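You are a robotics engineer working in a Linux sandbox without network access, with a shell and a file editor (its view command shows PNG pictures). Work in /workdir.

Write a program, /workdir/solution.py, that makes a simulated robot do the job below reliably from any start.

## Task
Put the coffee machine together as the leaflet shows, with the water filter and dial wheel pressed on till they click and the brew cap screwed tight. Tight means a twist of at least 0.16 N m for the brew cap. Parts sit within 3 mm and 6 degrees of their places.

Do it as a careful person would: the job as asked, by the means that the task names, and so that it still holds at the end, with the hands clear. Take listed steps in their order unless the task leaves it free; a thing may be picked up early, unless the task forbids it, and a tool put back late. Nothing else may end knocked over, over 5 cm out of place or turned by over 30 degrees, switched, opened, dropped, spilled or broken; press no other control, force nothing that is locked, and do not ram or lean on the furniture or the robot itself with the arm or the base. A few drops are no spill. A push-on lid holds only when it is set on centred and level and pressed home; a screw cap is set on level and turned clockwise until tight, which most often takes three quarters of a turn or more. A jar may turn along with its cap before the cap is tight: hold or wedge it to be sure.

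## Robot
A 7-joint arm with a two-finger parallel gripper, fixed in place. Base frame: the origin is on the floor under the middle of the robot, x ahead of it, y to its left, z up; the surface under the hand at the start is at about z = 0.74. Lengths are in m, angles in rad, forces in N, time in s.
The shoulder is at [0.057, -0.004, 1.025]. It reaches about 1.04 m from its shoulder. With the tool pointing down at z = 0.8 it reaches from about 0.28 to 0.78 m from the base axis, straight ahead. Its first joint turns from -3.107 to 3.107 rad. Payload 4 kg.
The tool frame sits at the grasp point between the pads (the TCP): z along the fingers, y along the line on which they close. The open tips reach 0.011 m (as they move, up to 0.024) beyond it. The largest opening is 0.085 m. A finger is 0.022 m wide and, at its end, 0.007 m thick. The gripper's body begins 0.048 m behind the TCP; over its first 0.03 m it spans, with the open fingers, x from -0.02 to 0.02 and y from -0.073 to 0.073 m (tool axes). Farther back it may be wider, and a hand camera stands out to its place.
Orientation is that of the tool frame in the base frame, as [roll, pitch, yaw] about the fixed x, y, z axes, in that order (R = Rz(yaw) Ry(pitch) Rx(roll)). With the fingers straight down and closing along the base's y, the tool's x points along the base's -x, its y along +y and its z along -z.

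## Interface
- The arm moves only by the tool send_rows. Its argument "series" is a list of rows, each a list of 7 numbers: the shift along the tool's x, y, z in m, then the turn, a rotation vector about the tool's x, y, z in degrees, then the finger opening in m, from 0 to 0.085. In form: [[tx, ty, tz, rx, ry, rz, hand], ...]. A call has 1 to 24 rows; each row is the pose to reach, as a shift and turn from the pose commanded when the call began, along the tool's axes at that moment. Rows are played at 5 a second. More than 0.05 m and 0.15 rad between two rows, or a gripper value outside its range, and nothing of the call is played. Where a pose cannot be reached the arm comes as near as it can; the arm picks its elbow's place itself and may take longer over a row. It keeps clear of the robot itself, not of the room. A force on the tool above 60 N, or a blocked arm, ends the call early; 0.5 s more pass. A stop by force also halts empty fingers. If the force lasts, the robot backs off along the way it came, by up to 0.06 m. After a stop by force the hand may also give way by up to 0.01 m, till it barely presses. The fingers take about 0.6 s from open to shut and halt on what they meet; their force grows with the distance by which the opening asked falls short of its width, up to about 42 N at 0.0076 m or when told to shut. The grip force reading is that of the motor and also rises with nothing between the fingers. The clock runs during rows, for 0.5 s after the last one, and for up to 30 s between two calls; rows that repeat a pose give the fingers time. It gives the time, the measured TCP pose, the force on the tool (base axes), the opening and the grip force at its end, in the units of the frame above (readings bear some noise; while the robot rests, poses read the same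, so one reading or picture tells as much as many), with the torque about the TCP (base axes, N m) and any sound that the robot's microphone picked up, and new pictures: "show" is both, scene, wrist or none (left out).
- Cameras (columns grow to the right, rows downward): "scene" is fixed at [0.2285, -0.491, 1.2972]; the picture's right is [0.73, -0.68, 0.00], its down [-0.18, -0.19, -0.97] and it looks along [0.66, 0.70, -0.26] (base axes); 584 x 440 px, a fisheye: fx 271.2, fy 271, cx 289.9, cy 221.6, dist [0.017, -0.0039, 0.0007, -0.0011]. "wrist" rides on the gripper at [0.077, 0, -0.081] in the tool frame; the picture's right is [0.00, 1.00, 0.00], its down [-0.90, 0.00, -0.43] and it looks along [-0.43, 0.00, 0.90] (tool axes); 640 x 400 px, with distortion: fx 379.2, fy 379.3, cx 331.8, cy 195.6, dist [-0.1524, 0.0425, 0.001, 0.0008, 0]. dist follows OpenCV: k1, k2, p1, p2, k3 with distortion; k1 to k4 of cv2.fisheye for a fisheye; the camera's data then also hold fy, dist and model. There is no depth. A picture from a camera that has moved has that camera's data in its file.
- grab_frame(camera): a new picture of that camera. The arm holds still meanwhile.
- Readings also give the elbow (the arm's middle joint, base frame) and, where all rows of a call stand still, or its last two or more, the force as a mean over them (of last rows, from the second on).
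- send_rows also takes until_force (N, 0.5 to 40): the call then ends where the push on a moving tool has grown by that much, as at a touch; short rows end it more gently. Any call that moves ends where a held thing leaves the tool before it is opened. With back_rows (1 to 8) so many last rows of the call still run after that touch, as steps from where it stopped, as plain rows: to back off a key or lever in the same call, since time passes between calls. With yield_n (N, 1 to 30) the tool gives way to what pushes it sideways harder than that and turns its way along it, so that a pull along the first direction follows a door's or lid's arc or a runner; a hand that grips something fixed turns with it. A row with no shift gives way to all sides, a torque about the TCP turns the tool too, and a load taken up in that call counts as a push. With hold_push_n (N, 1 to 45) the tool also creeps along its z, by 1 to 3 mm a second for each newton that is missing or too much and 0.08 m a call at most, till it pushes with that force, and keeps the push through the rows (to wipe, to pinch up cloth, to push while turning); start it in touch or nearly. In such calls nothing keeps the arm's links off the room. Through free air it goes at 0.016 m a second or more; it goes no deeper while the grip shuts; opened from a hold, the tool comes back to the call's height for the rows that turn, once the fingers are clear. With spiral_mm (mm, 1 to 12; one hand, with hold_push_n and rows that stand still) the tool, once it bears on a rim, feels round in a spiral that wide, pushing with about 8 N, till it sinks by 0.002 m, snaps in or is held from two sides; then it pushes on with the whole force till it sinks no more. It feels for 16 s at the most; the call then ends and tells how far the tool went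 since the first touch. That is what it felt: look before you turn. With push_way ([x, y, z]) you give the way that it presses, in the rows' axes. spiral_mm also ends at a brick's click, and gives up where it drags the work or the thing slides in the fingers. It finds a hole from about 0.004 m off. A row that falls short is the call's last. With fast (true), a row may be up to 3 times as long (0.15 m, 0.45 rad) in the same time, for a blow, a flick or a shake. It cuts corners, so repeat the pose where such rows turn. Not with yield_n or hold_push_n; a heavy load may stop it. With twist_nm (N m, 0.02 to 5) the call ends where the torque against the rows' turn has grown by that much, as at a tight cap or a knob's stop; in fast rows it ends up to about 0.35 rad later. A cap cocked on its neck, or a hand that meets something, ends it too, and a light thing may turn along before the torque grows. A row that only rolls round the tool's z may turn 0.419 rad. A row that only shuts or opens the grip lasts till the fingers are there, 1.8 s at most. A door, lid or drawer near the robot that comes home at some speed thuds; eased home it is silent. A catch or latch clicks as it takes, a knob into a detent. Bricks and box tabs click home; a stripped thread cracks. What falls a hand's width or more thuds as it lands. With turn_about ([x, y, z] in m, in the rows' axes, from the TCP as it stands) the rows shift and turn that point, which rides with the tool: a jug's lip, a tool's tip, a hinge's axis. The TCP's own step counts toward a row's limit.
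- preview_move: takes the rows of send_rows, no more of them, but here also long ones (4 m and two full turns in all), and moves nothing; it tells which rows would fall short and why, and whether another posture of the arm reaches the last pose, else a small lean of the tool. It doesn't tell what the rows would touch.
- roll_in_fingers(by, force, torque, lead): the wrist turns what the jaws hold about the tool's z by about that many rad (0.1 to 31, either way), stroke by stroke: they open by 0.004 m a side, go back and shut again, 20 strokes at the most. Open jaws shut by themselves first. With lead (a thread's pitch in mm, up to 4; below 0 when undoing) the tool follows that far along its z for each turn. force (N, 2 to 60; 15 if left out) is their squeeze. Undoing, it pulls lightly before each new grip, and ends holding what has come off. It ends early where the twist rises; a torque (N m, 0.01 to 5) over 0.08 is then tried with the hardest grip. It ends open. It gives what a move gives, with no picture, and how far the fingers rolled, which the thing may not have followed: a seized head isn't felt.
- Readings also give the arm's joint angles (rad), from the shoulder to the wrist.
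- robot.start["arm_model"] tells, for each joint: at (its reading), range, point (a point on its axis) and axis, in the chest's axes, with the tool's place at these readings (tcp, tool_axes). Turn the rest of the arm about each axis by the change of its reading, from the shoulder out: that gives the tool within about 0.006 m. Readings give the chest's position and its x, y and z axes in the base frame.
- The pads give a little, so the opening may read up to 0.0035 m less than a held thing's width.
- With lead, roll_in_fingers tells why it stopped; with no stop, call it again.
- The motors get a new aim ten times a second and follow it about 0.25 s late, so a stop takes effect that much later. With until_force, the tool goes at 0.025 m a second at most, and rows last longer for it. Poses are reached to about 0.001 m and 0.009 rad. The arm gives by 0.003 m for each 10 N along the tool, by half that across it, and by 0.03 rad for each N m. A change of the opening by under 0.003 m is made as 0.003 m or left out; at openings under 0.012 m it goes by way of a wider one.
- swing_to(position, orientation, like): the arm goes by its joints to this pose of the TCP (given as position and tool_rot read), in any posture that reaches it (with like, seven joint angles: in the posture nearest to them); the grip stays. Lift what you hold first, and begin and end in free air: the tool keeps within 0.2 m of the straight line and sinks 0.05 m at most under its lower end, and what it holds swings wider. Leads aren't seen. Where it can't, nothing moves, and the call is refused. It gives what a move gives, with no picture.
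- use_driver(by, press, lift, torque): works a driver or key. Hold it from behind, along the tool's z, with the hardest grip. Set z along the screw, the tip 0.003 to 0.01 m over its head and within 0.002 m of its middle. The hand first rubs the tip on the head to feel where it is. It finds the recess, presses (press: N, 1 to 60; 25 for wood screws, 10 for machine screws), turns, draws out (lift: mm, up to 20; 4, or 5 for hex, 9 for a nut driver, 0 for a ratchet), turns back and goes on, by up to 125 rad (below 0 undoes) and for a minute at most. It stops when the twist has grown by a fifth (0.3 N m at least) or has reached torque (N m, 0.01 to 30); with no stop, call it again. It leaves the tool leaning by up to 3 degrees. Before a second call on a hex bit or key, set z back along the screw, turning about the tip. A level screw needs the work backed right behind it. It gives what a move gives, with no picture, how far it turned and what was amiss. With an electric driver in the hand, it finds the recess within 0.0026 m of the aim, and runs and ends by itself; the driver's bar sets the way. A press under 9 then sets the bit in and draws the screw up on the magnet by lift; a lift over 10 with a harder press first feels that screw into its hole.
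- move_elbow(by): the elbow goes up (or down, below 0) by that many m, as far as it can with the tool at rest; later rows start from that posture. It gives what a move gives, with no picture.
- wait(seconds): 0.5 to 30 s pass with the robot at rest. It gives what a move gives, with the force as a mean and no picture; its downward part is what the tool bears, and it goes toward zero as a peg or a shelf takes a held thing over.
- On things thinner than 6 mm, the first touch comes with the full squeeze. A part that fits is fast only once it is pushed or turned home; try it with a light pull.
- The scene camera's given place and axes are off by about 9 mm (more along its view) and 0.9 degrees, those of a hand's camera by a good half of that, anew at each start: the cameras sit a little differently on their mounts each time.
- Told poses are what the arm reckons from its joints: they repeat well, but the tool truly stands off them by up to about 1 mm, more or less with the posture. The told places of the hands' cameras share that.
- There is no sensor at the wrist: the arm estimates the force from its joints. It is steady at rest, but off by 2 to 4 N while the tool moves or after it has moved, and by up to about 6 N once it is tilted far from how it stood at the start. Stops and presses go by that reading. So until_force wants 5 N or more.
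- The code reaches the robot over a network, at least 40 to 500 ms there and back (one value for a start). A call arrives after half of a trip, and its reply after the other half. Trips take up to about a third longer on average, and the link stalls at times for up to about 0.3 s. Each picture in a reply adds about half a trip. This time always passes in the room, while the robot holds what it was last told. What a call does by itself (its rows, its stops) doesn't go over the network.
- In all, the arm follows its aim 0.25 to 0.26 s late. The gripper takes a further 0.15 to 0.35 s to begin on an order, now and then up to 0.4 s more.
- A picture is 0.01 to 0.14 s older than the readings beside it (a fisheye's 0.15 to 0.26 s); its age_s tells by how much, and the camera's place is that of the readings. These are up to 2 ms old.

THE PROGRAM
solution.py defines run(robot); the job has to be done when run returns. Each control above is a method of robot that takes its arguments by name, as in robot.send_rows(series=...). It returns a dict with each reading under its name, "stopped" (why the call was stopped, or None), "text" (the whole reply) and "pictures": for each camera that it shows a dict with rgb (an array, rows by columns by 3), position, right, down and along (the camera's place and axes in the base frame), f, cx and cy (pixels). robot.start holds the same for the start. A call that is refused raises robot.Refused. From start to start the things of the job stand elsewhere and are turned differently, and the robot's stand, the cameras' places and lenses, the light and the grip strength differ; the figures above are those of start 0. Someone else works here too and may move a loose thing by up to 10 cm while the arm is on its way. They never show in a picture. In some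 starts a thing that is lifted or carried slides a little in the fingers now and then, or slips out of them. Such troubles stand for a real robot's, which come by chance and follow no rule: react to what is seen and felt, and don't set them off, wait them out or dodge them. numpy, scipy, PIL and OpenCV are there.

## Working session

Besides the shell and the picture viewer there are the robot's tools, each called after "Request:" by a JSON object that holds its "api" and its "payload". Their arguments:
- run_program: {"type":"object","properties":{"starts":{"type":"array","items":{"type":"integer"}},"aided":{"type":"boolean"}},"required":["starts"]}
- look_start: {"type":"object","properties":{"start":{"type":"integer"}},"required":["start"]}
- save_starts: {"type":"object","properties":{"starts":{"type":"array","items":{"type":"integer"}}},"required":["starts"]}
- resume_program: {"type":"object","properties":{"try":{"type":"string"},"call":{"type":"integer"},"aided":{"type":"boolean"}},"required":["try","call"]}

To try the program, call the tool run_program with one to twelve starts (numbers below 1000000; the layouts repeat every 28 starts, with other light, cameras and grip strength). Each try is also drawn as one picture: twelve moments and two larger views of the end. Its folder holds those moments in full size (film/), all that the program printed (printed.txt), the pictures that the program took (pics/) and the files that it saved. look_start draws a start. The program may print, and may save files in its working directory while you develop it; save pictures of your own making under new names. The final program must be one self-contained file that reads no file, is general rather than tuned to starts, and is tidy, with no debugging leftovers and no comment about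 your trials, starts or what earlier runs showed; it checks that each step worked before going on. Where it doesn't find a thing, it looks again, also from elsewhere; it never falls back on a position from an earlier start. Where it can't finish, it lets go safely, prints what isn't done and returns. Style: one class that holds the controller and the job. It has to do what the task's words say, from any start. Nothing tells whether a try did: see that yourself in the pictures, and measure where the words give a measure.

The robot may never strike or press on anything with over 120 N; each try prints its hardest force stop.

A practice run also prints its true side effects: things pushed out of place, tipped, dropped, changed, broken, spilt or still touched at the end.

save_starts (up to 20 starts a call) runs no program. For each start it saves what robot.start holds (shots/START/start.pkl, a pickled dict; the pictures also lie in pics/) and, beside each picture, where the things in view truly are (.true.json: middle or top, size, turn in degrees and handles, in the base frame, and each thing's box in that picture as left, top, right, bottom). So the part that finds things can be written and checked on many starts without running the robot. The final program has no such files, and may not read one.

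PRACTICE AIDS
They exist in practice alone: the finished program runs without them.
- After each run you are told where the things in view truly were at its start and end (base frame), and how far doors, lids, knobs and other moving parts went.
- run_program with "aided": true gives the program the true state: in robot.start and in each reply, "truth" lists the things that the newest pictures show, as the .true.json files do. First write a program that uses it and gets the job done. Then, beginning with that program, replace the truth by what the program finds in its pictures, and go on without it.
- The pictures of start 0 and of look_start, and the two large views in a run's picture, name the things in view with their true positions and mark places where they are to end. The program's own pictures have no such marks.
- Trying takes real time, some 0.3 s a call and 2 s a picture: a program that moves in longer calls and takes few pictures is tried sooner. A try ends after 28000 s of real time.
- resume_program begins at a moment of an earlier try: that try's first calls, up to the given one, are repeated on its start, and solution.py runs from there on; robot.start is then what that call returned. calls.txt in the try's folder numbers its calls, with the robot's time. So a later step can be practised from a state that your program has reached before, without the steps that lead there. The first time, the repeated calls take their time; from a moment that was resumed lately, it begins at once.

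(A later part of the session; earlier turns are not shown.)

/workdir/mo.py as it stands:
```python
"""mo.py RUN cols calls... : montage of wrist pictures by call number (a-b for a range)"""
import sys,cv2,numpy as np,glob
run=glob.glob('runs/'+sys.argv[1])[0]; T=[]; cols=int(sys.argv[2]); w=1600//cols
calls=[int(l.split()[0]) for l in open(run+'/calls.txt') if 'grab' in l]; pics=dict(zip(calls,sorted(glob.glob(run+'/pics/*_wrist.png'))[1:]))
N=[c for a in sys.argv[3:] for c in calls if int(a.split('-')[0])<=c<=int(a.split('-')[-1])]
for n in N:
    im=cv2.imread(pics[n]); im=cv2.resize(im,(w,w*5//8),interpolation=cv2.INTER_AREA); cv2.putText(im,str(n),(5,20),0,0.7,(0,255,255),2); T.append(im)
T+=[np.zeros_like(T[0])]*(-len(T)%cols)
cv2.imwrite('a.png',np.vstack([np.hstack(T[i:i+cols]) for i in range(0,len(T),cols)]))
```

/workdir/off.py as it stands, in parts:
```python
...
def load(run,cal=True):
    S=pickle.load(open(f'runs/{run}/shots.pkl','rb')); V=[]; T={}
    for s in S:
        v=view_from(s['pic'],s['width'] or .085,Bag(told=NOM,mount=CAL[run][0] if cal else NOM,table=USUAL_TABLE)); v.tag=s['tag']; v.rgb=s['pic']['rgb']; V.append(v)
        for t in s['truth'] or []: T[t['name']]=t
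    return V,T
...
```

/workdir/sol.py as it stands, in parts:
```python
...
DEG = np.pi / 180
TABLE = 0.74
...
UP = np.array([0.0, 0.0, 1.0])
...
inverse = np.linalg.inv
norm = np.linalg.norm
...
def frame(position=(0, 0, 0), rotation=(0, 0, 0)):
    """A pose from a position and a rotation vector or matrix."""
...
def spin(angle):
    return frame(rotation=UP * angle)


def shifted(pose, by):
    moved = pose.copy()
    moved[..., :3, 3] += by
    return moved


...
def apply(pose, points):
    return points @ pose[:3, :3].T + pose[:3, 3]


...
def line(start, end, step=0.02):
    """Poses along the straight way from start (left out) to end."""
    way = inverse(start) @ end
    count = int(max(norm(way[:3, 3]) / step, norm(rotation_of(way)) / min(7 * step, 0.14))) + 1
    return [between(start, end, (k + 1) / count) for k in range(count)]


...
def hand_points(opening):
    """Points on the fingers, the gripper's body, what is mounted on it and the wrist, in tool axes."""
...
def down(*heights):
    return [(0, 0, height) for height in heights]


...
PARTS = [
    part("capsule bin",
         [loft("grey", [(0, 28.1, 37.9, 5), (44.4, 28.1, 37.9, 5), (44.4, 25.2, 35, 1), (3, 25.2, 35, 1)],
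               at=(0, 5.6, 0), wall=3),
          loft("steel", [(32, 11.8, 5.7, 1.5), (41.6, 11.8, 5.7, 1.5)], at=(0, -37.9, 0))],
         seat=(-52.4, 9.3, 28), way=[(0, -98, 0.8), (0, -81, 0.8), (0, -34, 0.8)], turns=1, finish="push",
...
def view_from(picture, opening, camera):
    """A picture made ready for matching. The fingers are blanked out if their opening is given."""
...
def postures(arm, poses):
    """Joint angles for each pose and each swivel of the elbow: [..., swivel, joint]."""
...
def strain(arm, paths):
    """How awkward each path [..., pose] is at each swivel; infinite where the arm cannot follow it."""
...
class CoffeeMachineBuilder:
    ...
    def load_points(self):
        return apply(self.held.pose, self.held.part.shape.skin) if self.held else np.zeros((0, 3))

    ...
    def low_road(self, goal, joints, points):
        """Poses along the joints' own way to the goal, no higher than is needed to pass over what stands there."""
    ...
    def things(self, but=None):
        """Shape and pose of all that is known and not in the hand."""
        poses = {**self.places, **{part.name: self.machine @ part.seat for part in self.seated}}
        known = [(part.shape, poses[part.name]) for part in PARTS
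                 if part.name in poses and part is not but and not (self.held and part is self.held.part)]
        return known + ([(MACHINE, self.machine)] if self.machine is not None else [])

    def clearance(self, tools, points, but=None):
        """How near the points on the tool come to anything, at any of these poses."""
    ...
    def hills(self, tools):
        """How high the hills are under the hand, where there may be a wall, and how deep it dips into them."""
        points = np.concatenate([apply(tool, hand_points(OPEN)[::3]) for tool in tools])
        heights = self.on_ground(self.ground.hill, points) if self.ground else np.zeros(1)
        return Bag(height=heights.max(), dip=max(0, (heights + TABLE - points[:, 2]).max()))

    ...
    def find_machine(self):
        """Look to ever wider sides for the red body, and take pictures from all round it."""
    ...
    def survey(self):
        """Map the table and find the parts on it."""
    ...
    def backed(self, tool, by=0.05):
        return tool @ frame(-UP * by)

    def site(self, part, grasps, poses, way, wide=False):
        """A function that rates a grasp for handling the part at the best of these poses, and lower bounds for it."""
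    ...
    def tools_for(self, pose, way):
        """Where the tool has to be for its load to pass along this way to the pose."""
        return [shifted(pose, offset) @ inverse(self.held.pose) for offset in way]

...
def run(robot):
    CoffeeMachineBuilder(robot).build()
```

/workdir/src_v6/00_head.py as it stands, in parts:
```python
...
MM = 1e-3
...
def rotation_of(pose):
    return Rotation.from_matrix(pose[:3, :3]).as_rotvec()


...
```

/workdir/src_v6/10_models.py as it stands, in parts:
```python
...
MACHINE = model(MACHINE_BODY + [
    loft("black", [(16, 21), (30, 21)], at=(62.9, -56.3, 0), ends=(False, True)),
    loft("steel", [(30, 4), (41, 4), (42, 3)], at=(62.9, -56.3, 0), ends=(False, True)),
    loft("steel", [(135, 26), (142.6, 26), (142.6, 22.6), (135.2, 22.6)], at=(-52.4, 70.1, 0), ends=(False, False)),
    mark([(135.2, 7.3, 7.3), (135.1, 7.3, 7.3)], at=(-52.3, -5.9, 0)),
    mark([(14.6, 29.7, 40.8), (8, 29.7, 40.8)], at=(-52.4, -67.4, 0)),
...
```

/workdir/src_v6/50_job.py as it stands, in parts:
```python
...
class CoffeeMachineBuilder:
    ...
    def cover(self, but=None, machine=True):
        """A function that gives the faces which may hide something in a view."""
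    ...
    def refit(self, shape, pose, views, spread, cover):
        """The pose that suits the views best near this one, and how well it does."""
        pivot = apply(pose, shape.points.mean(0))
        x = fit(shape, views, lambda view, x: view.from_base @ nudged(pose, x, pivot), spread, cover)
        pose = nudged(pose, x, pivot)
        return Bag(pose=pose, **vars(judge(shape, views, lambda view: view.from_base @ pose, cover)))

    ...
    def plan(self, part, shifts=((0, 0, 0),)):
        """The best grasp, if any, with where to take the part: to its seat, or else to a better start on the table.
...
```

View /workdir/a.png

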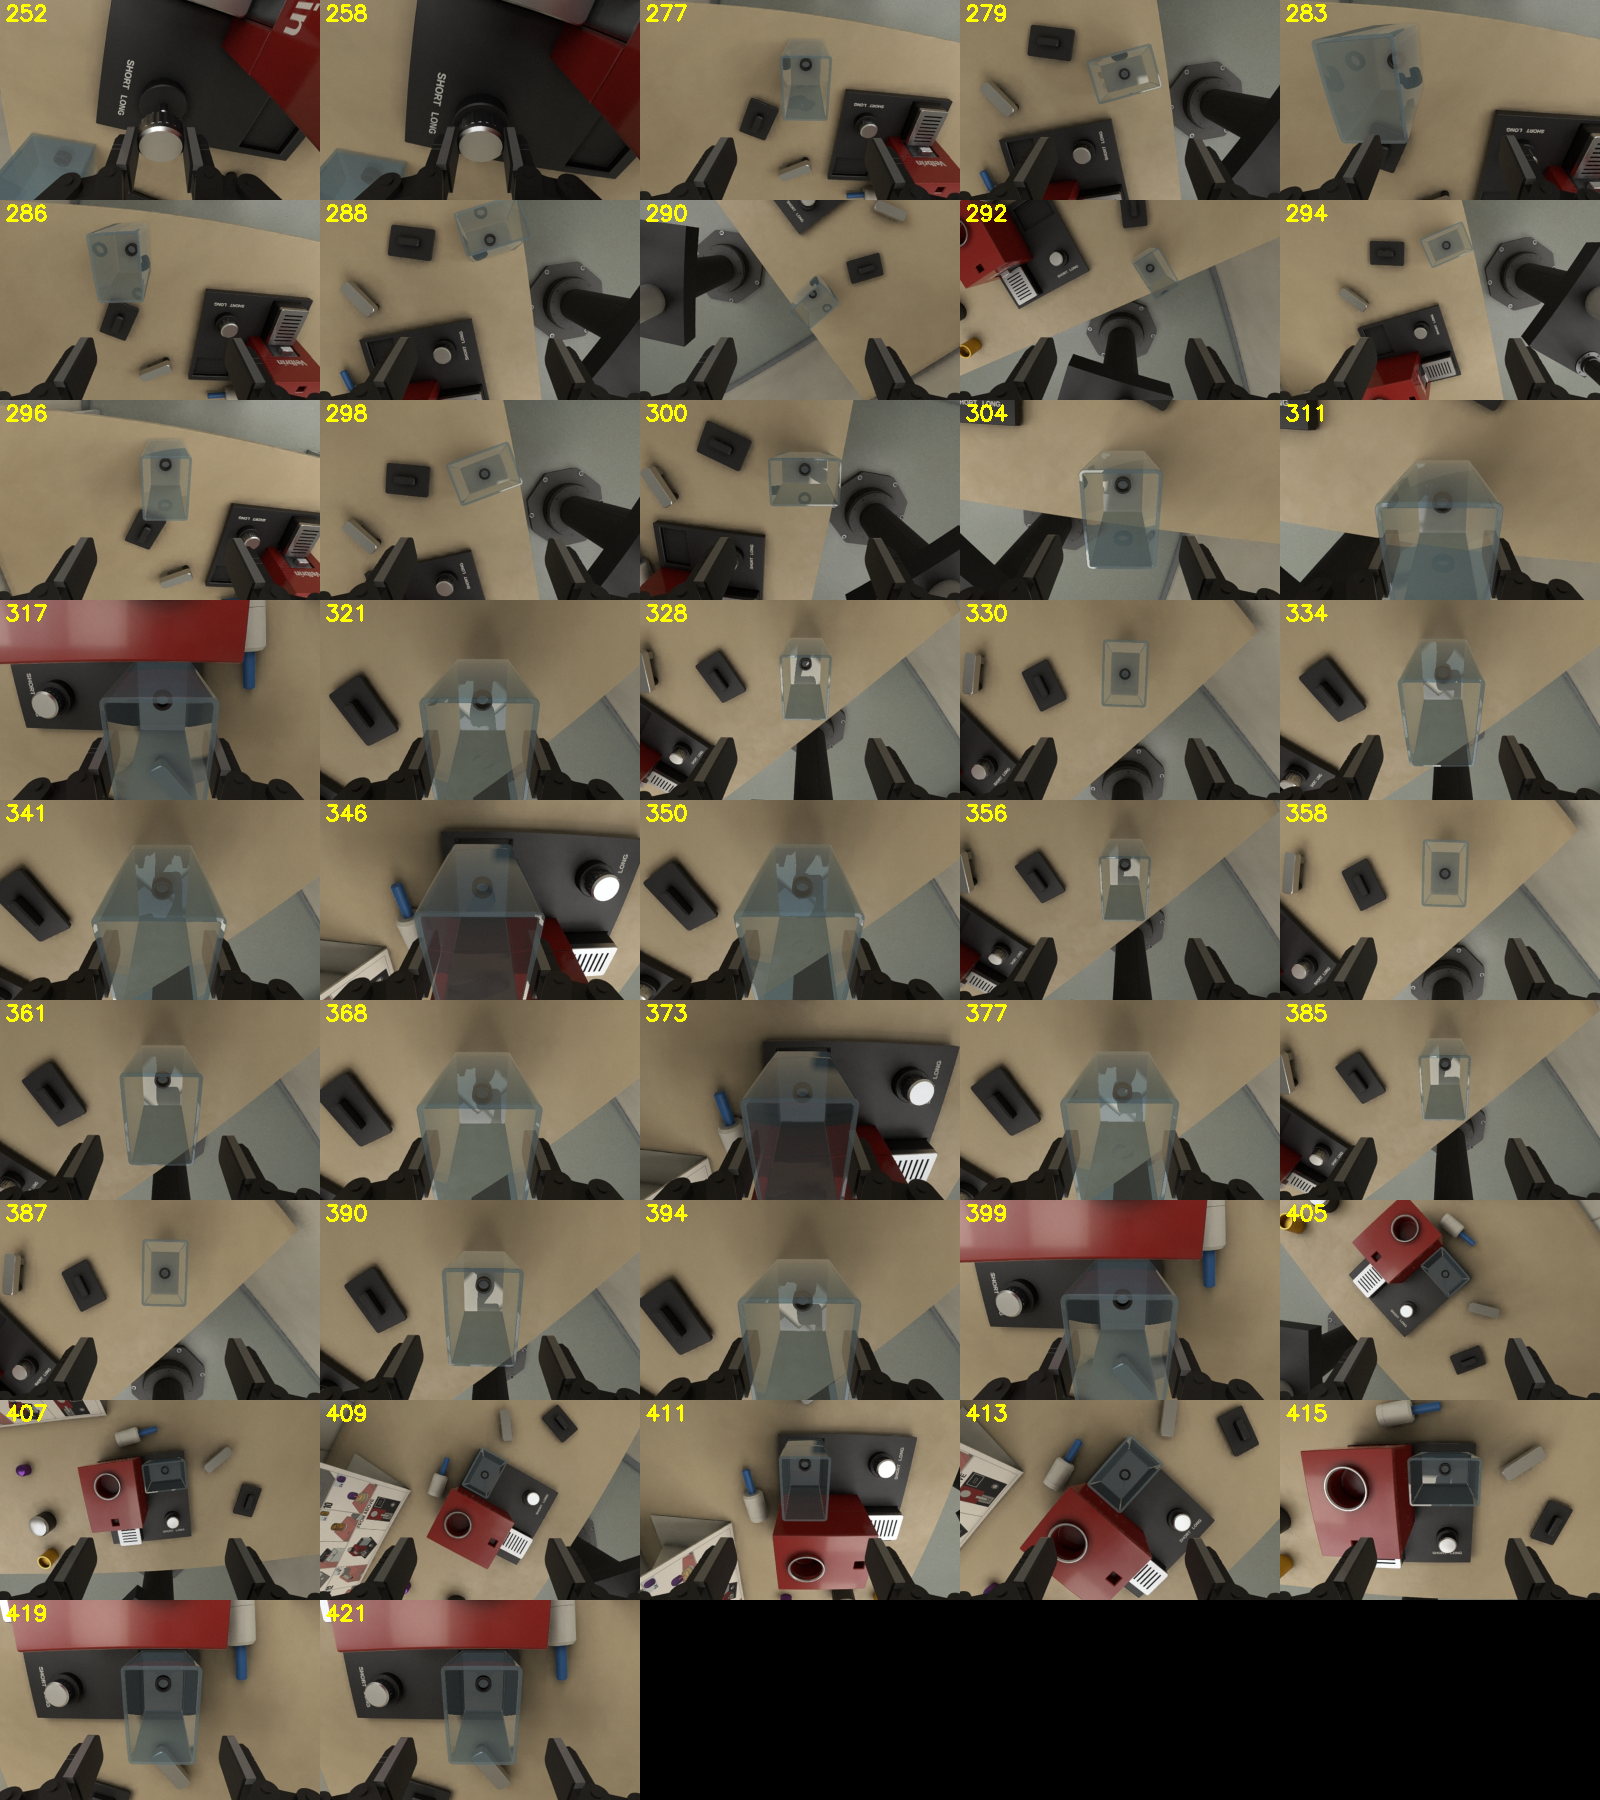

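```bash
cd /workdir; cat runs/021_start54/pics/002_wrist.json; python3 - <<'EOF'
import pickle
d=pickle.load(open('/workdir/shots/54/start.pkl','rb')); print(d.keys(), {k:(v if k!='rgb' else 0) for k,v in d['pictures']['wrist'].items()}, d['chest position'])
d=pickle.load(open('/workdir/shots/26/start.pkl','rb')); print(d['chest position'], d['arm_model']['point'][:2])
EOF
```

```text
{"position": [-0.0704, 0.5345, 1.2095], "right": [-0.2338, 0.9723, -0.0014], "down": [0.964, 0.232, 0.1301], "along": [0.1267, 0.0291, -0.9916], "f": 379.2, "cx": 331.8, "cy": 195.6, "fy": 379.3, "dist": [-0.1524, 0.0425, 0.001, 0.0008, 0], "model": "radial", "age_s": 0.093}dict_keys(['stopped', 'text', 't', 'position', 'tool_rot', 'force', 'moment', 'width', 'grasp_force', 'joint angles', 'elbow', 'chest position', 'chest axes', 'pictures', 'arm_model']) {'position': array([-0.1078,  0.375 ,  1.1665]), 'right': array([ 1.e-04,  1.e+00, -5.e-04]), 'down': array([9.031e-01, 2.000e-04, 4.295e-01]), 'along': array([ 4.295e-01, -5.000e-04, -9.031e-01]), 'f': 379.2, 'cx': 331.8, 'cy': 195.6, 'fy': 379.3, 'dist': array([-0.1524,  0.0425,  0.001 ,  0.0008,  0.    ]), 'model': 'radial', 'age_s': 0.096, 'rgb': 0} [0.0, 0.0, 1.0247]
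[0.0001, -0.0002, 1.0247] [[0.06, 0.0, -0.1284], [0.0654, -0.0001, 0.0]]
```

```bash
cd /workdir; cat > ur.py <<'EOF'
"""offline access to an unaided run: rebuilds machine, mount, ground and survey from its pictures"""
import sys,glob,json,pickle,os,cv2,numpy as np
from sol import *
P={p.name:p for p in PARTS}
def pics(run):
    calls=[int(l.split()[0]) for l in open(f'runs/{run}/calls.txt') if 'grab' in l]
    return dict(zip(calls,sorted(glob.glob(f'runs/{run}/pics/*_wrist.png'))[1:]))
def load(f):
    d=json.load(open(f[:-4]+'.json')); d={k:np.array(v) if isinstance(v,list) else v for k,v in d.items()}; d['rgb']=cv2.imread(f)[...,::-1].copy(); return d
def rebuild(run):
    c=f'runs/{run}/rebuilt.pkl'
    if os.path.exists(c):
        B=CoffeeMachineBuilder.__new__(CoffeeMachineBuilder); vars(B).update(pickle.load(open(c,'rb'))); return B
    start=pickle.load(open('shots/%s/start.pkl'%run.split('start')[1],'rb')); B=CoffeeMachineBuilder(Bag(start=start)); it=iter(pics(run).values())
    B.look=lambda *a,**k: view_from(load(next(it)),B.width,B.camera)
    B.find_machine(); B.survey(); del B.look; B.robot=None; pickle.dump(vars(B),open(c,'wb')); return B
EOF
cat > t13.py <<'EOF'
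from ur import *
B=rebuild('021_start54'); p=P['water filter']; print(len(B.places),np.round(B.places[p.name],3),np.round(B.machine,3),B.arm.shoulder)
B.machine=frame((.448,.396,TABLE))@spin(-43*DEG)
for q in PARTS[:5]: B.places.pop(q.name); B.seated.append(q)
pose=B.places[p.name]; print('in machine',np.round(inverse(B.machine)@pose,3))
im=np.uint8(np.clip(B.ground.hill/.28*255,0,255)); im=cv2.cvtColor(im,cv2.COLOR_GRAY2BGR); im[B.ground.inside>0,1]=80
for sh,po in B.things():
    for q in ((apply(po,sh.skin)-B.ground.cells[0,0])[:,:2]/.005).astype(int): im[q[1],q[0]]=(0,0,255)
cv2.imwrite('a.png',cv2.resize(im[::-1],None,fx=2,fy=2,interpolation=0))
poses=[pose@t for t in p.twins]; tools=np.array(poses)[None]@np.array([g.pose for g in p.grasps])[:,None]
s=B.site(p,p.grasps,poses,np.array(down(.03,0)),wide=True)
R=[]
for i,g in enumerate(p.grasps):
    for k in range(24):
        t=tools[i,k]
        if -t[2,2]>np.cos(62*DEG):
            path=[shifted(t,UP*.03),t]; parting=[t,B.backed(t,.025),B.backed(t)]
            gap=min(B.clearance(path,hand_points(g.width),p),B.clearance(parting,hand_points(g.wide),p))
            if gap>-.004: R.append((gap*1e3,strain(B.arm,np.array(path+parting[1:])).min(),i,k,g.width*1e3,np.degrees(np.arccos(-t[2,2])),np.round(t[:3,2],2),np.round(t[:3,0],2),B.hills(path).dip))
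R.sort(key=lambda r:-r[0]); print(len(R))
for r in R[:8]: print(*[np.round(x,2) for x in r])
print('reachable'); 
for r in [r for r in R if r[1]<np.inf][:10]: print(*[np.round(x,2) for x in r])
EOF
OMP_NUM_THREADS=1 timeout 550 python3 t13.py
```

```text
11 [[ 0.     0.56   0.828  0.523]
 [-0.     0.828 -0.56   0.546]
 [-1.     0.     0.     0.758]
 [ 0.     0.     0.     1.   ]] [[ 0.735  0.678  0.     0.446]
 [-0.678  0.735  0.     0.392]
 [ 0.     0.     1.     0.74 ]
 [ 0.     0.     0.     1.   ]] [0.06   0.     1.0247]
in machine [[ 0.    -0.155  0.988 -0.047]
 [ 0.     0.988  0.155  0.161]
 [-1.     0.     0.     0.018]
 [ 0.     0.     0.     1.   ]]
230
12.93 inf 55 5 13.8 15.0 [-0.14 -0.21 -0.97] [-0.83  0.56 -0.  ] 0
12.93 inf 59 17 13.8 15.0 [-0.14 -0.21 -0.97] [ 0.83 -0.56 -0.  ] 0
12.5 inf 47 6 13.8 30.0 [-0.41  0.28 -0.87] [-0.72  0.49  0.5 ] 0
12.5 inf 51 18 13.8 30.0 [-0.41  0.28 -0.87] [ 0.72 -0.49 -0.5 ] 0
10.22 inf 39 6 13.8 45.0 [-0.59  0.4  -0.71] [-0.59  0.4   0.71] 0
10.22 inf 43 18 13.8 45.0 [-0.59  0.4  -0.71] [ 0.59 -0.4  -0.71] 0
9.07 inf 54 5 13.8 15.0 [-0.14 -0.21 -0.97] [-0.83  0.56 -0.  ] 0
9.07 inf 58 17 13.8 15.0 [-0.14 -0.21 -0.97] [ 0.83 -0.56 -0.  ] 0
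reachable
-1.31 0.93 39 8 13.8 52.24 [-0.39  0.69 -0.61] [-0.78  0.1   0.61] 0.0
-1.31 0.93 43 20 13.8 52.24 [-0.39  0.69 -0.61] [ 0.78 -0.1  -0.61] 0.0
-1.31 0.77 46 7 13.8 33.23 [-0.29  0.47 -0.84] [-0.79  0.38  0.48] 0
-1.31 0.77 50 19 13.8 33.23 [-0.29  0.47 -0.84] [ 0.79 -0.38 -0.48] 0
-1.33 0.73 49 19 13.8 33.23 [-0.29  0.47 -0.84] [ 0.79 -0.38 -0.48] 0
-1.33 0.73 45 7 13.8 33.23 [-0.29  0.47 -0.84] [-0.79  0.38  0.48] 0
-1.35 0.0 58 19 13.8 15.0 [ 0.14  0.21 -0.97] [ 0.83 -0.56  0.  ] 0
-1.37 0.0 57 19 13.8 15.0 [ 0.14  0.21 -0.97] [ 0.83 -0.56  0.  ] 0
-1.39 0.81 47 7 13.8 33.23 [-0.29  0.47 -0.84] [-0.79  0.38  0.48] 0
-1.39 0.81 51 19 13.8 33.23 [-0.29  0.47 -0.84] [ 0.79 -0.38 -0.48] 0
```

View /workdir/a.png

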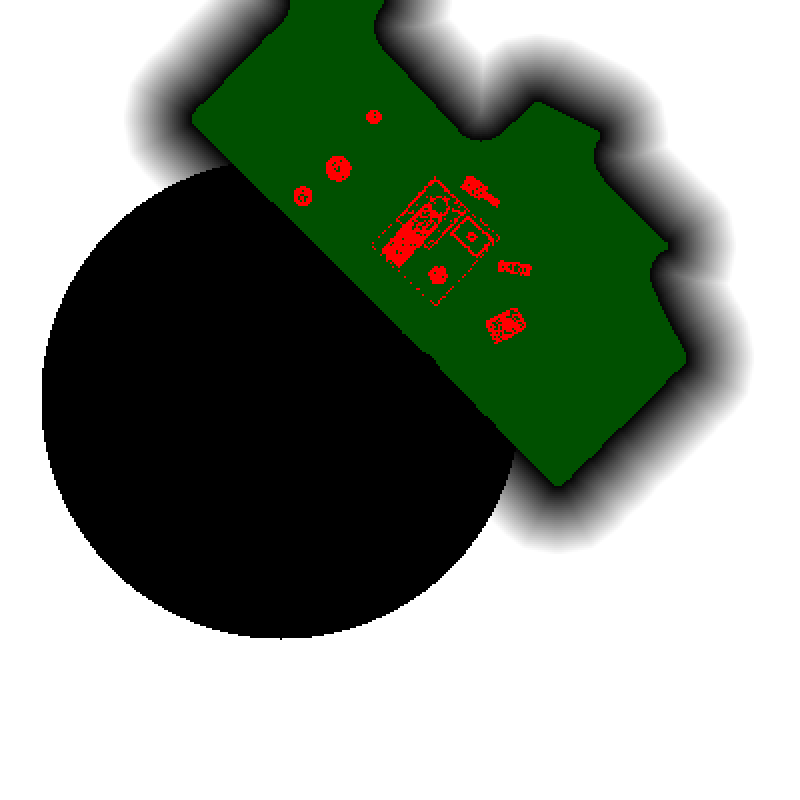

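```bash
cd /workdir; cat ns.py; python3 ns.py 2>&1 | cut -c1-190 | tail -40; cat >> t13.py <<'EOF'
B.seated.pop(); import time; t0=time.process_time()
pl=B.plan(p); print('before tank',pl and (pl.cost,pl.source.cost,pl.target.cost,pl.grasp.width),time.process_time()-t0)
EOF
OMP_NUM_THREADS=1 timeout 550 python3 t13.py | tail -1
```

```text
import glob,re,collections,sys
cnt=collections.Counter(); picks=collections.Counter()
for d in sorted(glob.glob('runs/01[2-9]*')+glob.glob('runs/0[2-9]*')):
    try: L=open(d+'/log.txt').read().splitlines()
    except: continue
    part=None; tp=0; n=0; np_=0
    for i,l in enumerate(L):
        m=re.search('== STATE (.*)',l)
        if m: part=m.group(1)
        if 'picked' in l: tp=float(l.split()[1]); picks[part]+=1; np_+=1
        if 'slipped out' in l:
            n+=1
            nxt=next((x for x in L[i:] if 'located' in x),'')
            at=next((x for x in L[i::-1] if 'left the' in x),'')
            print(d[5:],part,'dt%.0f'%(float(l.split()[1])-tp),re.sub(r'.* at ','',at),'->',re.sub(r'err.*tilt','tilt',re.sub(r'.*located [a-z ]*','',nxt))[:50]); cnt[part]+=1
print(cnt,picks)
015_start10 brew cap dt15  396   803   > send_rows stopped=stopped in row 1: the held thing left the tool; the commande {} F [-1.8, -1.4, 1.3] -> [263 490 740] tilt0 e0.71 c0.88
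016_start9 tank lid dt7 [0.5281, -0.1523, 0.9858] -> [525 -150 740] tilt0 e0.65 c0.95
017_start19 capsule bin dt2 [0.2524, 0.3922, 0.9125] -> 
017_start27 water filter dt8 [0.3426, -0.2795, 0.8673] -> [333 -232 758] tilt90 e0.77 c0.92
017_start27 coffee capsule dt3 [0.5871, 0.2756, 0.855] -> [592 294 740] tilt0 e0.76 c0.97
017_start30 dial wheel dt27  -> [411 -35 772] tilt0 e0.00 c0.50
017_start31 drip grid dt10 [0.1815, 0.515, 0.8458] -> [176 523 740] tilt0 e0.90 c0.87
017_start31 drip grid dt4 [0.1925, 0.5018, 0.9245] -> [190 506 740] tilt0 e0.90 c0.85
017_start35 drip cup dt3 [0.2088, 0.4962, 0.8072] -> [216 479 771] tilt0 e0.82 c0.99
017_start35 drip cup dt4 [0.2117, 0.4787, 0.982] -> [217 482 771] tilt0 e0.81 c0.98
017_start35 drip grid dt4 [0.3249, 0.5945, 0.9196] -> [317 596 740] tilt0 e0.84 c0.81
018_start19 dial wheel dt65 [0.6348, 0.0215, 0.7898] -> [668 -1 740] up0 tilt180 e0.56 c0.97
018_start19 dial wheel dt3 [0.5773, 0.1339, 0.8245] -> [583 63 756] up90 tilt90 e0.42 c0.99
018_start19 dial wheel dt20 [0.6351, 0.0323, 0.7882] -> [640 14 740] up0 tilt180 e0.54 c0.96
018_start19 tank lid dt2 [0.5798, 0.223, 0.919] -> [578 222 740] up0 tilt0 e0.71 c0.97
018_start19 tank lid dt3 [0.571, 0.248, 0.9274] -> [574 226 740] up0 tilt0 e0.69 c0.96
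018_start19 coffee capsule dt5 [0.185, 0.4823, 0.8039] -> [272 451 756] up90 tilt0 e0.68 c0.90
018_start19 brew cap dt3 [0.2287, 0.5526, 0.8156] -> [241 554 738] up1 tilt0 e0.71 c0.99
018_start32 drip cup dt2 [0.546, 0.1717, 0.8335] -> [559 130 771] up180 tilt180 e0.90 c0.98
018_start32 coffee spout dt2 [0.5546, 0.2524, 0.9151] -> [503 163 752] up90 tilt90 e0.72 c0.90
018_start36 dial wheel dt4 [0.4825, -0.0795, 0.8221] -> [494 38 775] up78 tilt90 e0.66 c0.83
018_start36 water filter dt820 [0.4967, -0.2471, 0.7998] -> [549 -156 758] up90 tilt90 e0.68 c0.91
018_start36 water filter dt6 [0.581, 0.224, 1.0026] -> [567 225 747] up1 tilt0 e0.66 c0.81
018_start36 water filter dt2 [0.5767, 0.2187, 0.9757] -> [573 224 747] up1 tilt0 e0.67 c0.70
018_start36 water filter dt14 [0.5791, 0.2251, 0.8803] -> [580 222 749] up1 tilt0 e0.65 c0.78
018_start36 coffee spout dt15 [0.4901, -0.1356, 0.9096] -> [471 -146 752] up90 tilt90 e0.54 c0.97
Counter({'water filter': 5, 'dial wheel': 5, 'tank lid': 3, 'drip grid': 3, 'drip cup': 3, 'brew cap': 2, 'coffee capsule': 2, 'coffee spout': 2, 'capsule bin': 1}) Counter({'water filter': 
before tank (np.float64(4.564743703368773), np.float64(1.8553456078615997), np.float64(2.133398095507173), 0.013800000000000002) 0.5924219319999997
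```

Request:
{"api": "save_starts", "payload": {"starts": [41,42,43,44,45,46,47,48,49,51,52,53,55,56]}}

```text
shots/41: start.pkl, pics/000_scene.true.json, pics/000_wrist.true.json
shots/42: start.pkl, pics/000_scene.true.json, pics/000_wrist.true.json
shots/43: start.pkl, pics/000_scene.true.json, pics/000_wrist.true.json
shots/44: start.pkl, pics/000_scene.true.json, pics/000_wrist.true.json
shots/45: start.pkl, pics/000_scene.true.json, pics/000_wrist.true.json
shots/46: start.pkl, pics/000_scene.true.json, pics/000_wrist.true.json
shots/47: start.pkl, pics/000_scene.true.json, pics/000_wrist.true.json
shots/48: start.pkl, pics/000_scene.true.json, pics/000_wrist.true.json
shots/49: start.pkl, pics/000_scene.true.json, pics/000_wrist.true.json
shots/51: start.pkl, pics/000_scene.true.json, pics/000_wrist.true.json
shots/52: start.pkl, pics/000_scene.true.json, pics/000_wrist.true.json
shots/53: start.pkl, pics/000_scene.true.json, pics/000_wrist.true.json
shots/55: start.pkl, pics/000_scene.true.json, pics/000_wrist.true.json
shots/56: start.pkl, pics/000_scene.true.json, pics/000_wrist.true.json
```

```bash
cd /workdir; cat > rb.py <<'EOF'
from ur import *
for run in sys.argv[1:]:
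    B=rebuild(run); print(run,len(B.places),end='; ',flush=True)
EOF
sleep 5; ls shots | tr '\n' ' '
```

```text
0 1 10 11 12 13 14 15 16 17 18 19 2 20 21 22 23 24 25 26 27 3 4 41 42 43 44 45 46 47 48 49 5 50 51 52 53 54 55 56 6 7 8 9 
```

```bash
cd /workdir; export OMP_NUM_THREADS=1; (timeout 560 python3 rb.py $(ls runs | grep '^019_') &  timeout 560 python3 rb.py $(ls runs | grep '^021_'); wait); echo; for d in runs/01[5-8]*; do ls $d/state*.pkl >/dev/null 2>&1 && echo -n "${d#runs/} "; done
```

```text
021_start49 11; 019_start41 11; 019_start42 11; 021_start50 11; 019_start43 11; 021_start51 11; 019_start44 11; 021_start52 11; 019_start45 11; 021_start53 11; 021_start54 11; 019_start46 11; 021_start55 11; 019_start47 11; 021_start56 11; 019_start48 11; 
015_start1 015_start10 015_start5 015_start9 016_start1 016_start18 016_start21 016_start26 016_start5 016_start9 017_start14 017_start19 017_start22 017_start23 017_start24 017_start27 017_start30 017_start31 017_start35 018_start19 018_start20 018_start24 018_start25 018_start32 018_start36 018_start39 018_start40 
```

```bash
cd /workdir; cat > rd.py <<'EOF'
"""layouts as the survey saw them, and the plans for them"""
from ur import *
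import time
def layouts():
    out={}
    for d in sorted(glob.glob('runs/01[5-9]*')+glob.glob('runs/021*')):
        k=int(d.split('start')[1])%28
        if os.path.exists(d+'/rebuilt.pkl'): out[k]=d+'/rebuilt.pkl'
        elif glob.glob(d+'/state*.pkl'): out[k]=min(glob.glob(d+'/state*.pkl'),key=lambda s:int(s.split('state')[-1][:-4]))
    return dict(sorted(out.items()))
def get(f):
    B=CoffeeMachineBuilder.__new__(CoffeeMachineBuilder); vars(B).update(pickle.load(open(f,'rb'))); B.failures=Counter(); B.misses=[]; B.held=None; B.seated=[]; B.lost=None; return B
if __name__=='__main__':
    a,b=map(int,sys.argv[1].split('/')); R={}
    for k,f in list(layouts().items())[a::b]:
        B=get(f); R[k]=[]
        if len(B.places)<11: print(k,'incomplete'); continue
        for p in PARTS:
            for _ in range(3):
                pl=B.plan(p)
                if not pl: print(k,p.name,'NO PLAN'); break
                R[k].append(Bag(name=p.name,plan=pl,places=dict(B.places),seated=[q.name for q in B.seated]))
                B.places[p.name]=pl.target.pose
                if pl.direct: break
            B.seated.append(p)
        print(k,len(R[k]),' '.join('%.1f'%r.plan.source.cost for r in R[k]),flush=True)
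    pickle.dump(R,open(f'plans{a}.pkl','wb'))
EOF
export OMP_NUM_THREADS=1; (timeout 570 python3 rd.py 0/2 &  timeout 570 python3 rd.py 1/2; wait)
```

```text
1 13 0.6 0.0 0.7 0.3 0.0 0.1 1.6 0.0 0.3 0.0 0.1 0.0 0.0
0 12 0.0 0.3 0.5 0.3 0.0 1.6 0.0 0.1 0.0 0.9 0.0 0.0
3 12 0.0 0.1 0.5 0.3 0.0 0.9 0.0 0.1 0.0 0.2 0.0 0.0
2 incomplete
4 13 0.1 0.0 0.9 0.5 0.3 0.2 1.6 0.0 0.1 0.0 0.1 0.0 0.0
7 13 0.0 0.0 0.5 0.7 0.0 1.6 0.0 0.1 0.1 0.1 0.3 0.0 0.0
5 12 0.8 0.1 0.5 0.4 0.0 0.8 0.0 0.1 0.0 0.1 0.0 0.0
8 12 0.1 1.2 0.5 0.7 0.8 1.6 0.0 0.1 0.3 0.1 0.0 0.0
9 12 0.1 0.0 0.5 0.3 0.0 1.6 0.0 0.1 0.0 0.1 0.0 1.0
10 12 0.0 0.0 0.6 0.3 0.1 1.8 0.0 0.1 0.7 0.3 0.0 0.3
11 13 0.0 0.6 0.6 0.4 0.0 0.1 1.6 0.0 0.1 0.0 2.5 0.0 0.0
12 13 0.1 0.3 0.5 0.3 0.0 0.1 1.2 0.0 0.5 0.2 0.1 0.0 0.2
13 12 0.1 0.2 0.5 0.3 0.0 1.6 0.0 0.1 0.1 0.1 0.0 0.3
14 12 0.0 0.1 0.6 0.3 0.0 1.6 0.0 0.3 0.0 0.1 0.0 0.0
15 12 0.2 0.1 0.5 0.3 0.7 1.6 0.0 0.2 0.0 0.1 0.0 0.0
16 12 0.1 0.0 0.5 0.3 0.0 1.6 0.0 0.1 0.0 0.1 0.0 1.2
17 12 0.0 0.0 0.5 0.3 0.0 1.0 0.0 0.1 0.0 0.1 0.0 0.0
19 13 0.1 0.1 0.8 0.3 0.0 1.6 0.0 0.1 0.0 0.1 0.3 0.0 0.0
18 13 0.1 0.0 0.5 0.3 0.2 1.7 0.0 0.1 0.1 2.6 0.1 0.2 0.6
21 13 2.3 0.0 0.0 0.5 0.4 0.0 0.9 0.0 0.3 0.0 0.1 0.0 0.7
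20 12 0.0 0.0 0.5 1.6 0.0 0.8 0.0 0.1 0.0 0.1 0.0 0.0
23 12 0.1 0.1 0.7 0.3 0.0 0.8 0.0 0.1 0.0 0.1 0.0 0.0
22 12 0.1 0.0 0.5 0.5 0.4 2.2 0.0 0.1 0.1 1.1 0.0 0.1
```

```bash
cd /workdir; mkdir -p plans; sed -i "s#    pickle.dump(R,open(f'plans{a}.pkl','wb'))#        pickle.dump(R[k],open(f'plans/{k}.pkl','wb'))#" rd.py; cp sol.py /tmp/sol_v6.py; export OMP_NUM_THREADS=1; (nohup python3 rd.py 0/2 > o0.txt 2>&1 &  nohup python3 rd.py 1/2 > o1.txt 2>&1 &) ; sleep 240
cat > rs.py <<'EOF'
from rd import *
def cases(ks=None):
    for k,f in layouts().items():
        if not os.path.exists(f'plans/{k}.pkl') or ks and k not in ks: continue
        B=get(f)
        for r in pickle.load(open(f'plans/{k}.pkl','rb')):
            p=P[r.name]; B.places=r.places; B.seated=[P[n] for n in r.seated]; pl=r.plan; g=pl.grasp
            B.held=Bag(part=p,pose=inverse(g.pose),width=g.width); B.width=g.width; tool=pl.source.pose@g.pose
            B.tool=shifted(tool,UP*.03); B.joints=postures(B.arm,B.tool)[strain(B.arm,np.array([B.backed(tool),tool])).argmin()]
            tools=B.tools_for(pl.target.pose,pl.target.way); yield k,B,p,pl,tools
def profile(B,poses):
    L=B.load_points(); H=np.array([apply(t,L)[:,2].min()-TABLE for t in poses]); C=np.array([apply(t,L.mean(0)) for t in poses]); return H,C
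if __name__=='__main__':
  for k,B,p,pl,tools in cases([0,1,3]):
    sw=strain(B.arm,np.array(tools)).argmin(); j=postures(B.arm,tools[0])[sw]; pts=np.concatenate([hand_points(round(B.width,3)),B.load_points()])
    short=np.abs(j-B.joints).max()<.6 and B.clearance(line(B.tool,tools[0]),pts)>.012
    H,C=profile(B,[B.tool,*B.low_road(tools[0],j,pts)])
    print(k,p.name[-7:],'S' if short else ' ','' if pl.direct else 'stage','len%.2f'%norm(np.diff(C,axis=0),axis=1).sum(),' '.join('%d'%(h*1e3) for h in H[1::2]),'>%d'%(H[-1]*1e3))
EOF
python3 rs.py
```

```text
0 ule bin    len0.77 30 30 30 39 39 39 39 39 39 46 56 56 56 56 56 56 99 160 160 167 167 167 167 167 167 167 164 160 160 160 >28
0 rip cup    len0.54 30 29 35 135 160 160 161 168 168 168 168 168 167 167 167 163 161 161 161 160 160 160 160 160 161 161 162 162 162 162 162 >35
0 ip grid    len0.59 30 30 30 30 30 30 30 30 30 100 120 153 160 160 167 167 167 167 167 167 166 161 160 160 160 160 160 >59
0 l wheel    len0.41 76 99 131 139 139 139 139 139 139 139 139 131 99 68 67 67 60 >60
0 er tank    len0.42 30 30 30 41 41 41 41 41 159 160 >35
0  filter   stage len0.12 30 28 26 26 26 26 26 26 25 25 25 25 25 25 26 >20
0  filter    len0.37 30 30 30 30 30 30 30 41 69 147 147 147 147 147 138 >138
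0 ank lid    len0.52 30 30 55 57 57 57 57 57 57 57 57 57 147 147 147 147 153 160 >140
0 chamber    len0.48 30 30 30 30 30 30 30 30 77 77 77 77 77 160 166 167 167 167 167 160 >160
0 capsule    len0.31 30 29 29 65 92 120 146 160 182 183 183 183 183 >177
0 rew cap    len0.34 30 30 30 30 103 127 160 200 200 200 200 200 >180
0 e spout    len0.63 30 30 30 29 30 30 30 30 30 30 148 159 166 166 166 166 166 166 166 166 193 212 212 212 212 191 >153
1 ule bin    len0.39 41 41 41 41 41 112 159 159 159 159 160 160 160 >28
1 rip cup    len0.69 30 29 29 29 29 29 28 28 28 28 36 38 48 52 55 102 158 159 159 160 167 167 160 160 160 35 >35
1 ip grid    len0.48 124 152 159 159 166 166 167 167 167 166 167 166 162 160 160 160 160 160 >59
1 l wheel S  len0.17 30 30 41 54 67 67 67 >60
1 er tank    len0.55 30 29 29 57 60 61 61 60 60 61 61 61 61 61 159 160 >35
1  filter   stage len0.31 30 30 30 43 49 51 51 49 43 43 43 30 25 25 25 25 25 25 25 25 20 >20
1  filter   stage len0.33 30 28 28 28 28 28 28 27 27 27 27 26 26 25 25 25 25 25 25 25 20 >20
1  filter    len0.43 30 30 30 57 57 57 57 57 57 147 147 147 147 138 >138
1 ank lid    len0.32 30 29 28 28 28 27 40 69 143 144 145 146 149 158 159 160 >140
1 chamber    len0.54 30 30 30 30 30 30 30 30 48 96 160 167 167 167 >160
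1 capsule    len0.26 41 105 159 160 168 183 183 183 183 183 183 183 >177
1 rew cap    len0.47 30 29 29 29 29 29 29 29 54 83 109 159 182 199 199 199 200 >179
1 e spout    len0.45 30 30 55 92 128 151 166 166 166 166 182 211 212 212 195 153 >153
3 ule bin    len0.49 30 29 55 55 56 56 56 56 159 159 159 160 160 28 >28
3 rip cup    len0.39 102 108 159 159 160 160 160 160 159 159 159 160 160 160 160 160 35 >35
3 ip grid    len0.57 30 31 56 77 77 77 77 77 77 77 77 77 77 77 77 77 77 158 159 159 160 160 160 160 160 160 160 160 160 59 >59
3 l wheel    len0.37 53 84 99 120 120 106 95 76 67 67 67 67 67 67 67 67 >60
3 er tank    len0.41 30 30 30 35 41 41 41 41 41 41 42 156 160 160 >35
3  filter   stage len0.18 44 43 43 44 44 44 45 44 43 41 37 35 33 31 29 27 26 25 25 25 25 25 25 26 >20
3  filter    len0.41 30 30 30 30 57 57 57 57 57 57 147 147 147 147 147 >138
3 ank lid    len0.53 30 30 30 30 30 30 30 50 50 50 147 147 147 147 160 >140
3 chamber    len0.28 30 30 30 160 160 160 167 167 167 167 167 167 160 >160
3 capsule    len0.35 30 29 29 29 29 45 108 132 159 159 183 183 183 183 183 >177
3 rew cap    len0.39 30 30 30 30 138 160 199 200 200 180 >180
3 e spout    len0.36 30 63 103 150 151 151 160 178 195 195 160 >153
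```

```bash
cd /workdir; sed -n 40,125p runs/021_start49/calls.txt | awk '{printf "%s:%d:%s ", $1,$2,substr($4,1,2)} END{print ""}'; python3 mo.py 021_start49 4 40-115
```

```text
40:87:gr 41:88:se 42:94:sw 43:95:se 44:95:gr 45:98:se 46:99:se 47:107:sw 48:109:se 49:109:gr 50:110:se 51:112:se 52:113:se 53:115:se 54:115:gr 55:117:se 56:117:pr 57:123:se 58:127:se 59:127:gr 60:129:se 61:132:se 62:134:se 63:135:se 64:137:se 65:139:se 66:143:sw 67:144:se 68:144:gr 69:146:se 70:149:sw 71:150:se 72:150:gr 73:153:se 74:154:se 75:157:sw 76:159:se 77:159:gr 78:160:se 79:163:se 80:164:se 81:165:se 82:166:se 83:168:se 84:168:gr 85:170:se 86:170:pr 87:172:se 88:183:sw 89:185:se 90:185:gr 91:188:se 92:189:se 93:190:se 94:191:se 95:193:se 96:210:se 97:211:se 98:213:se 99:215:se 100:215:gr 101:217:se 102:218:se 103:220:se 104:237:se 105:238:se 106:240:se 107:242:se 108:242:pr 109:247:se 110:253:se 111:255:se 112:255:gr 113:255:pr 114:261:se 115:262:se 116:262:gr 117:262:pr 118:267:se 119:267:gr 120:268:pr 121:273:se 122:276:se 123:276:gr 124:278:se 125:281:se 
```

View /workdir/a.png

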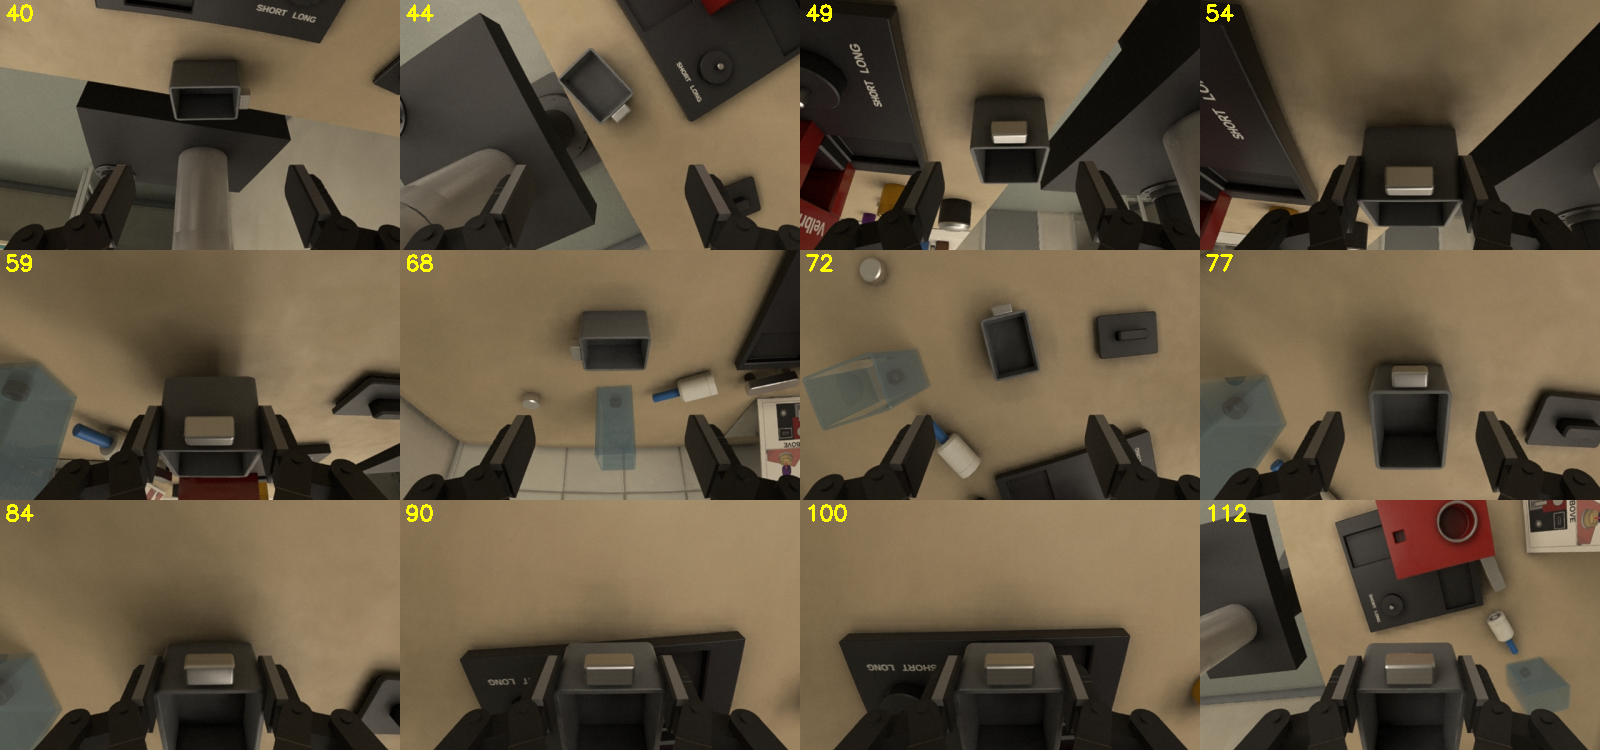

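```bash
cd /workdir; cat runs/019_start47/printed.txt; python3 - <<'EOF'
import glob,re,collections,numpy as np
D=collections.defaultdict(list)
for d in sorted(glob.glob('runs/01[6-8]*')):
    try: L=open(d+'/log.txt').read().splitlines()
    except: continue
    for i,l in enumerate(L):
        m=re.search('== STATE (.*)',l)
        if m: part=m.group(1)
        m=re.search(r'machine seen \[(.*?)\]\[(.*?)\] e([\d.]+) n(\d+)',l)
        if m:
            t=np.array(m.group(1).split(),float); r=np.array(m.group(2).split(),float); nxt=L[i+1] if i+1<len(L) else ''
            D[part].append((float(m.group(3)),int(m.group(4)),np.linalg.norm(t)+abs(r[2])*2.8))
            if 'DOUBT' in l or float(m.group(3))<.33: print(d[5:],part,l[:100])
for k,v in D.items():
    v=np.array(v); print(k,len(v),'e',np.percentile(v[:,0],(0,10,50)).round(2),'n',np.percentile(v[:,1],(0,50)),'move',np.percentile(v[:,2],(50,90,100)).round(1))
EOF
cat > t14.py <<'EOF'
from ur import *
B=rebuild('021_start49'); F=pics('021_start49'); p=PARTS[0]
for n in (90,100):
    v=view_from(load(F[n]),.055,B.camera); pl=B.machine@p.seat; pl=shifted(pl,p.way[0]@B.machine[:3,:3].T)
    B.held=Bag(part=p,pose=inverse(v.tool)@pl)
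    for doubt in (2*MM,7*MM):
        f=B.refit(MACHINE,B.machine,[v],np.array([doubt,doubt,.7*MM,.002,.002,4*doubt]),B.cover(machine=False)); o=inverse(B.machine)@f.pose
        print(n,doubt,np.round(o[:3,3]*1e3,1),np.round(rotation_of(o)/DEG,1),'e%.2f c%.2f n%d'%(f.edge,f.colour,f.count))
EOF
python3 t14.py
```

```text
capsule bin: the machine is not where it was
The coffee machine is put together.
016_start18 water tank  208   436   machine seen [-2.0 0.3 -0.1][0.0 0.0 1.7] e0.34 n454 DOUBT
016_start18 water tank  212   447   machine seen [0.4 -1.1 0.3][0.1 0.1 0.3] e0.50 n652 DOUBT
017_start35 drip cup  378   988   machine seen [2.7 3.4 -0.7][-0.0 -0.0 0.1] e0.49 n313 DOUBT
017_start35 drip cup  387  1011   machine seen [-2.9 0.2 0.2][0.0 0.0 -0.2] e0.51 n328 DOUBT
017_start35 drip cup  399  1036   machine seen [-0.5 0.8 0.3][0.0 -0.0 -0.1] e0.63 n386 DOUBT
capsule bin 27 e [0.42 0.52 0.71] n [ 82. 175.] move [1.  1.7 2.2]
drip cup 46 e [0.42 0.5  0.66] n [152.  292.5] move [1.1 1.8 4.7]
drip grid 56 e [0.42 0.58 0.7 ] n [135.  454.5] move [1.  1.4 1.9]
dial wheel 51 e [0.42 0.58 0.64] n [182. 301.] move [1.4 2.2 2.5]
water tank 35 e [0.34 0.4  0.5 ] n [300. 523.] move [1.  1.9 6.8]
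water filter 96 e [0.46 0.55 0.64] n [378. 729.] move [1.  1.8 2.4]
tank lid 57 e [0.48 0.54 0.64] n [214. 567.] move [1.1 2.3 3. ]
brew chamber 39 e [0.57 0.64 0.69] n [373. 571.] move [0.7 1.1 2.1]
coffee capsule 46 e [0.59 0.61 0.66] n [268.  563.5] move [0.8 1.6 3.2]
brew cap 61 e [0.53 0.56 0.68] n [202. 450.] move [0.9 1.8 2.4]
coffee spout 45 e [0.54 0.6  0.72] n [210. 234.] move [1.  1.9 2.1]
90 0.002 [-0.3  3.8  0.3] [-0. -0.  0.] e0.11 c0.16 n170
90 0.007 [-5.8 12.8  0. ] [ 0.  -0.   4.4] e0.39 c0.23 n138
100 0.002 [-0.1  4.8  0.3] [-0.   0.  -0.4] e0.10 c0.27 n209
100 0.007 [-10.1  15.2   0. ] [ 0.  -0.   5.1] e0.31 c0.22 n159
```

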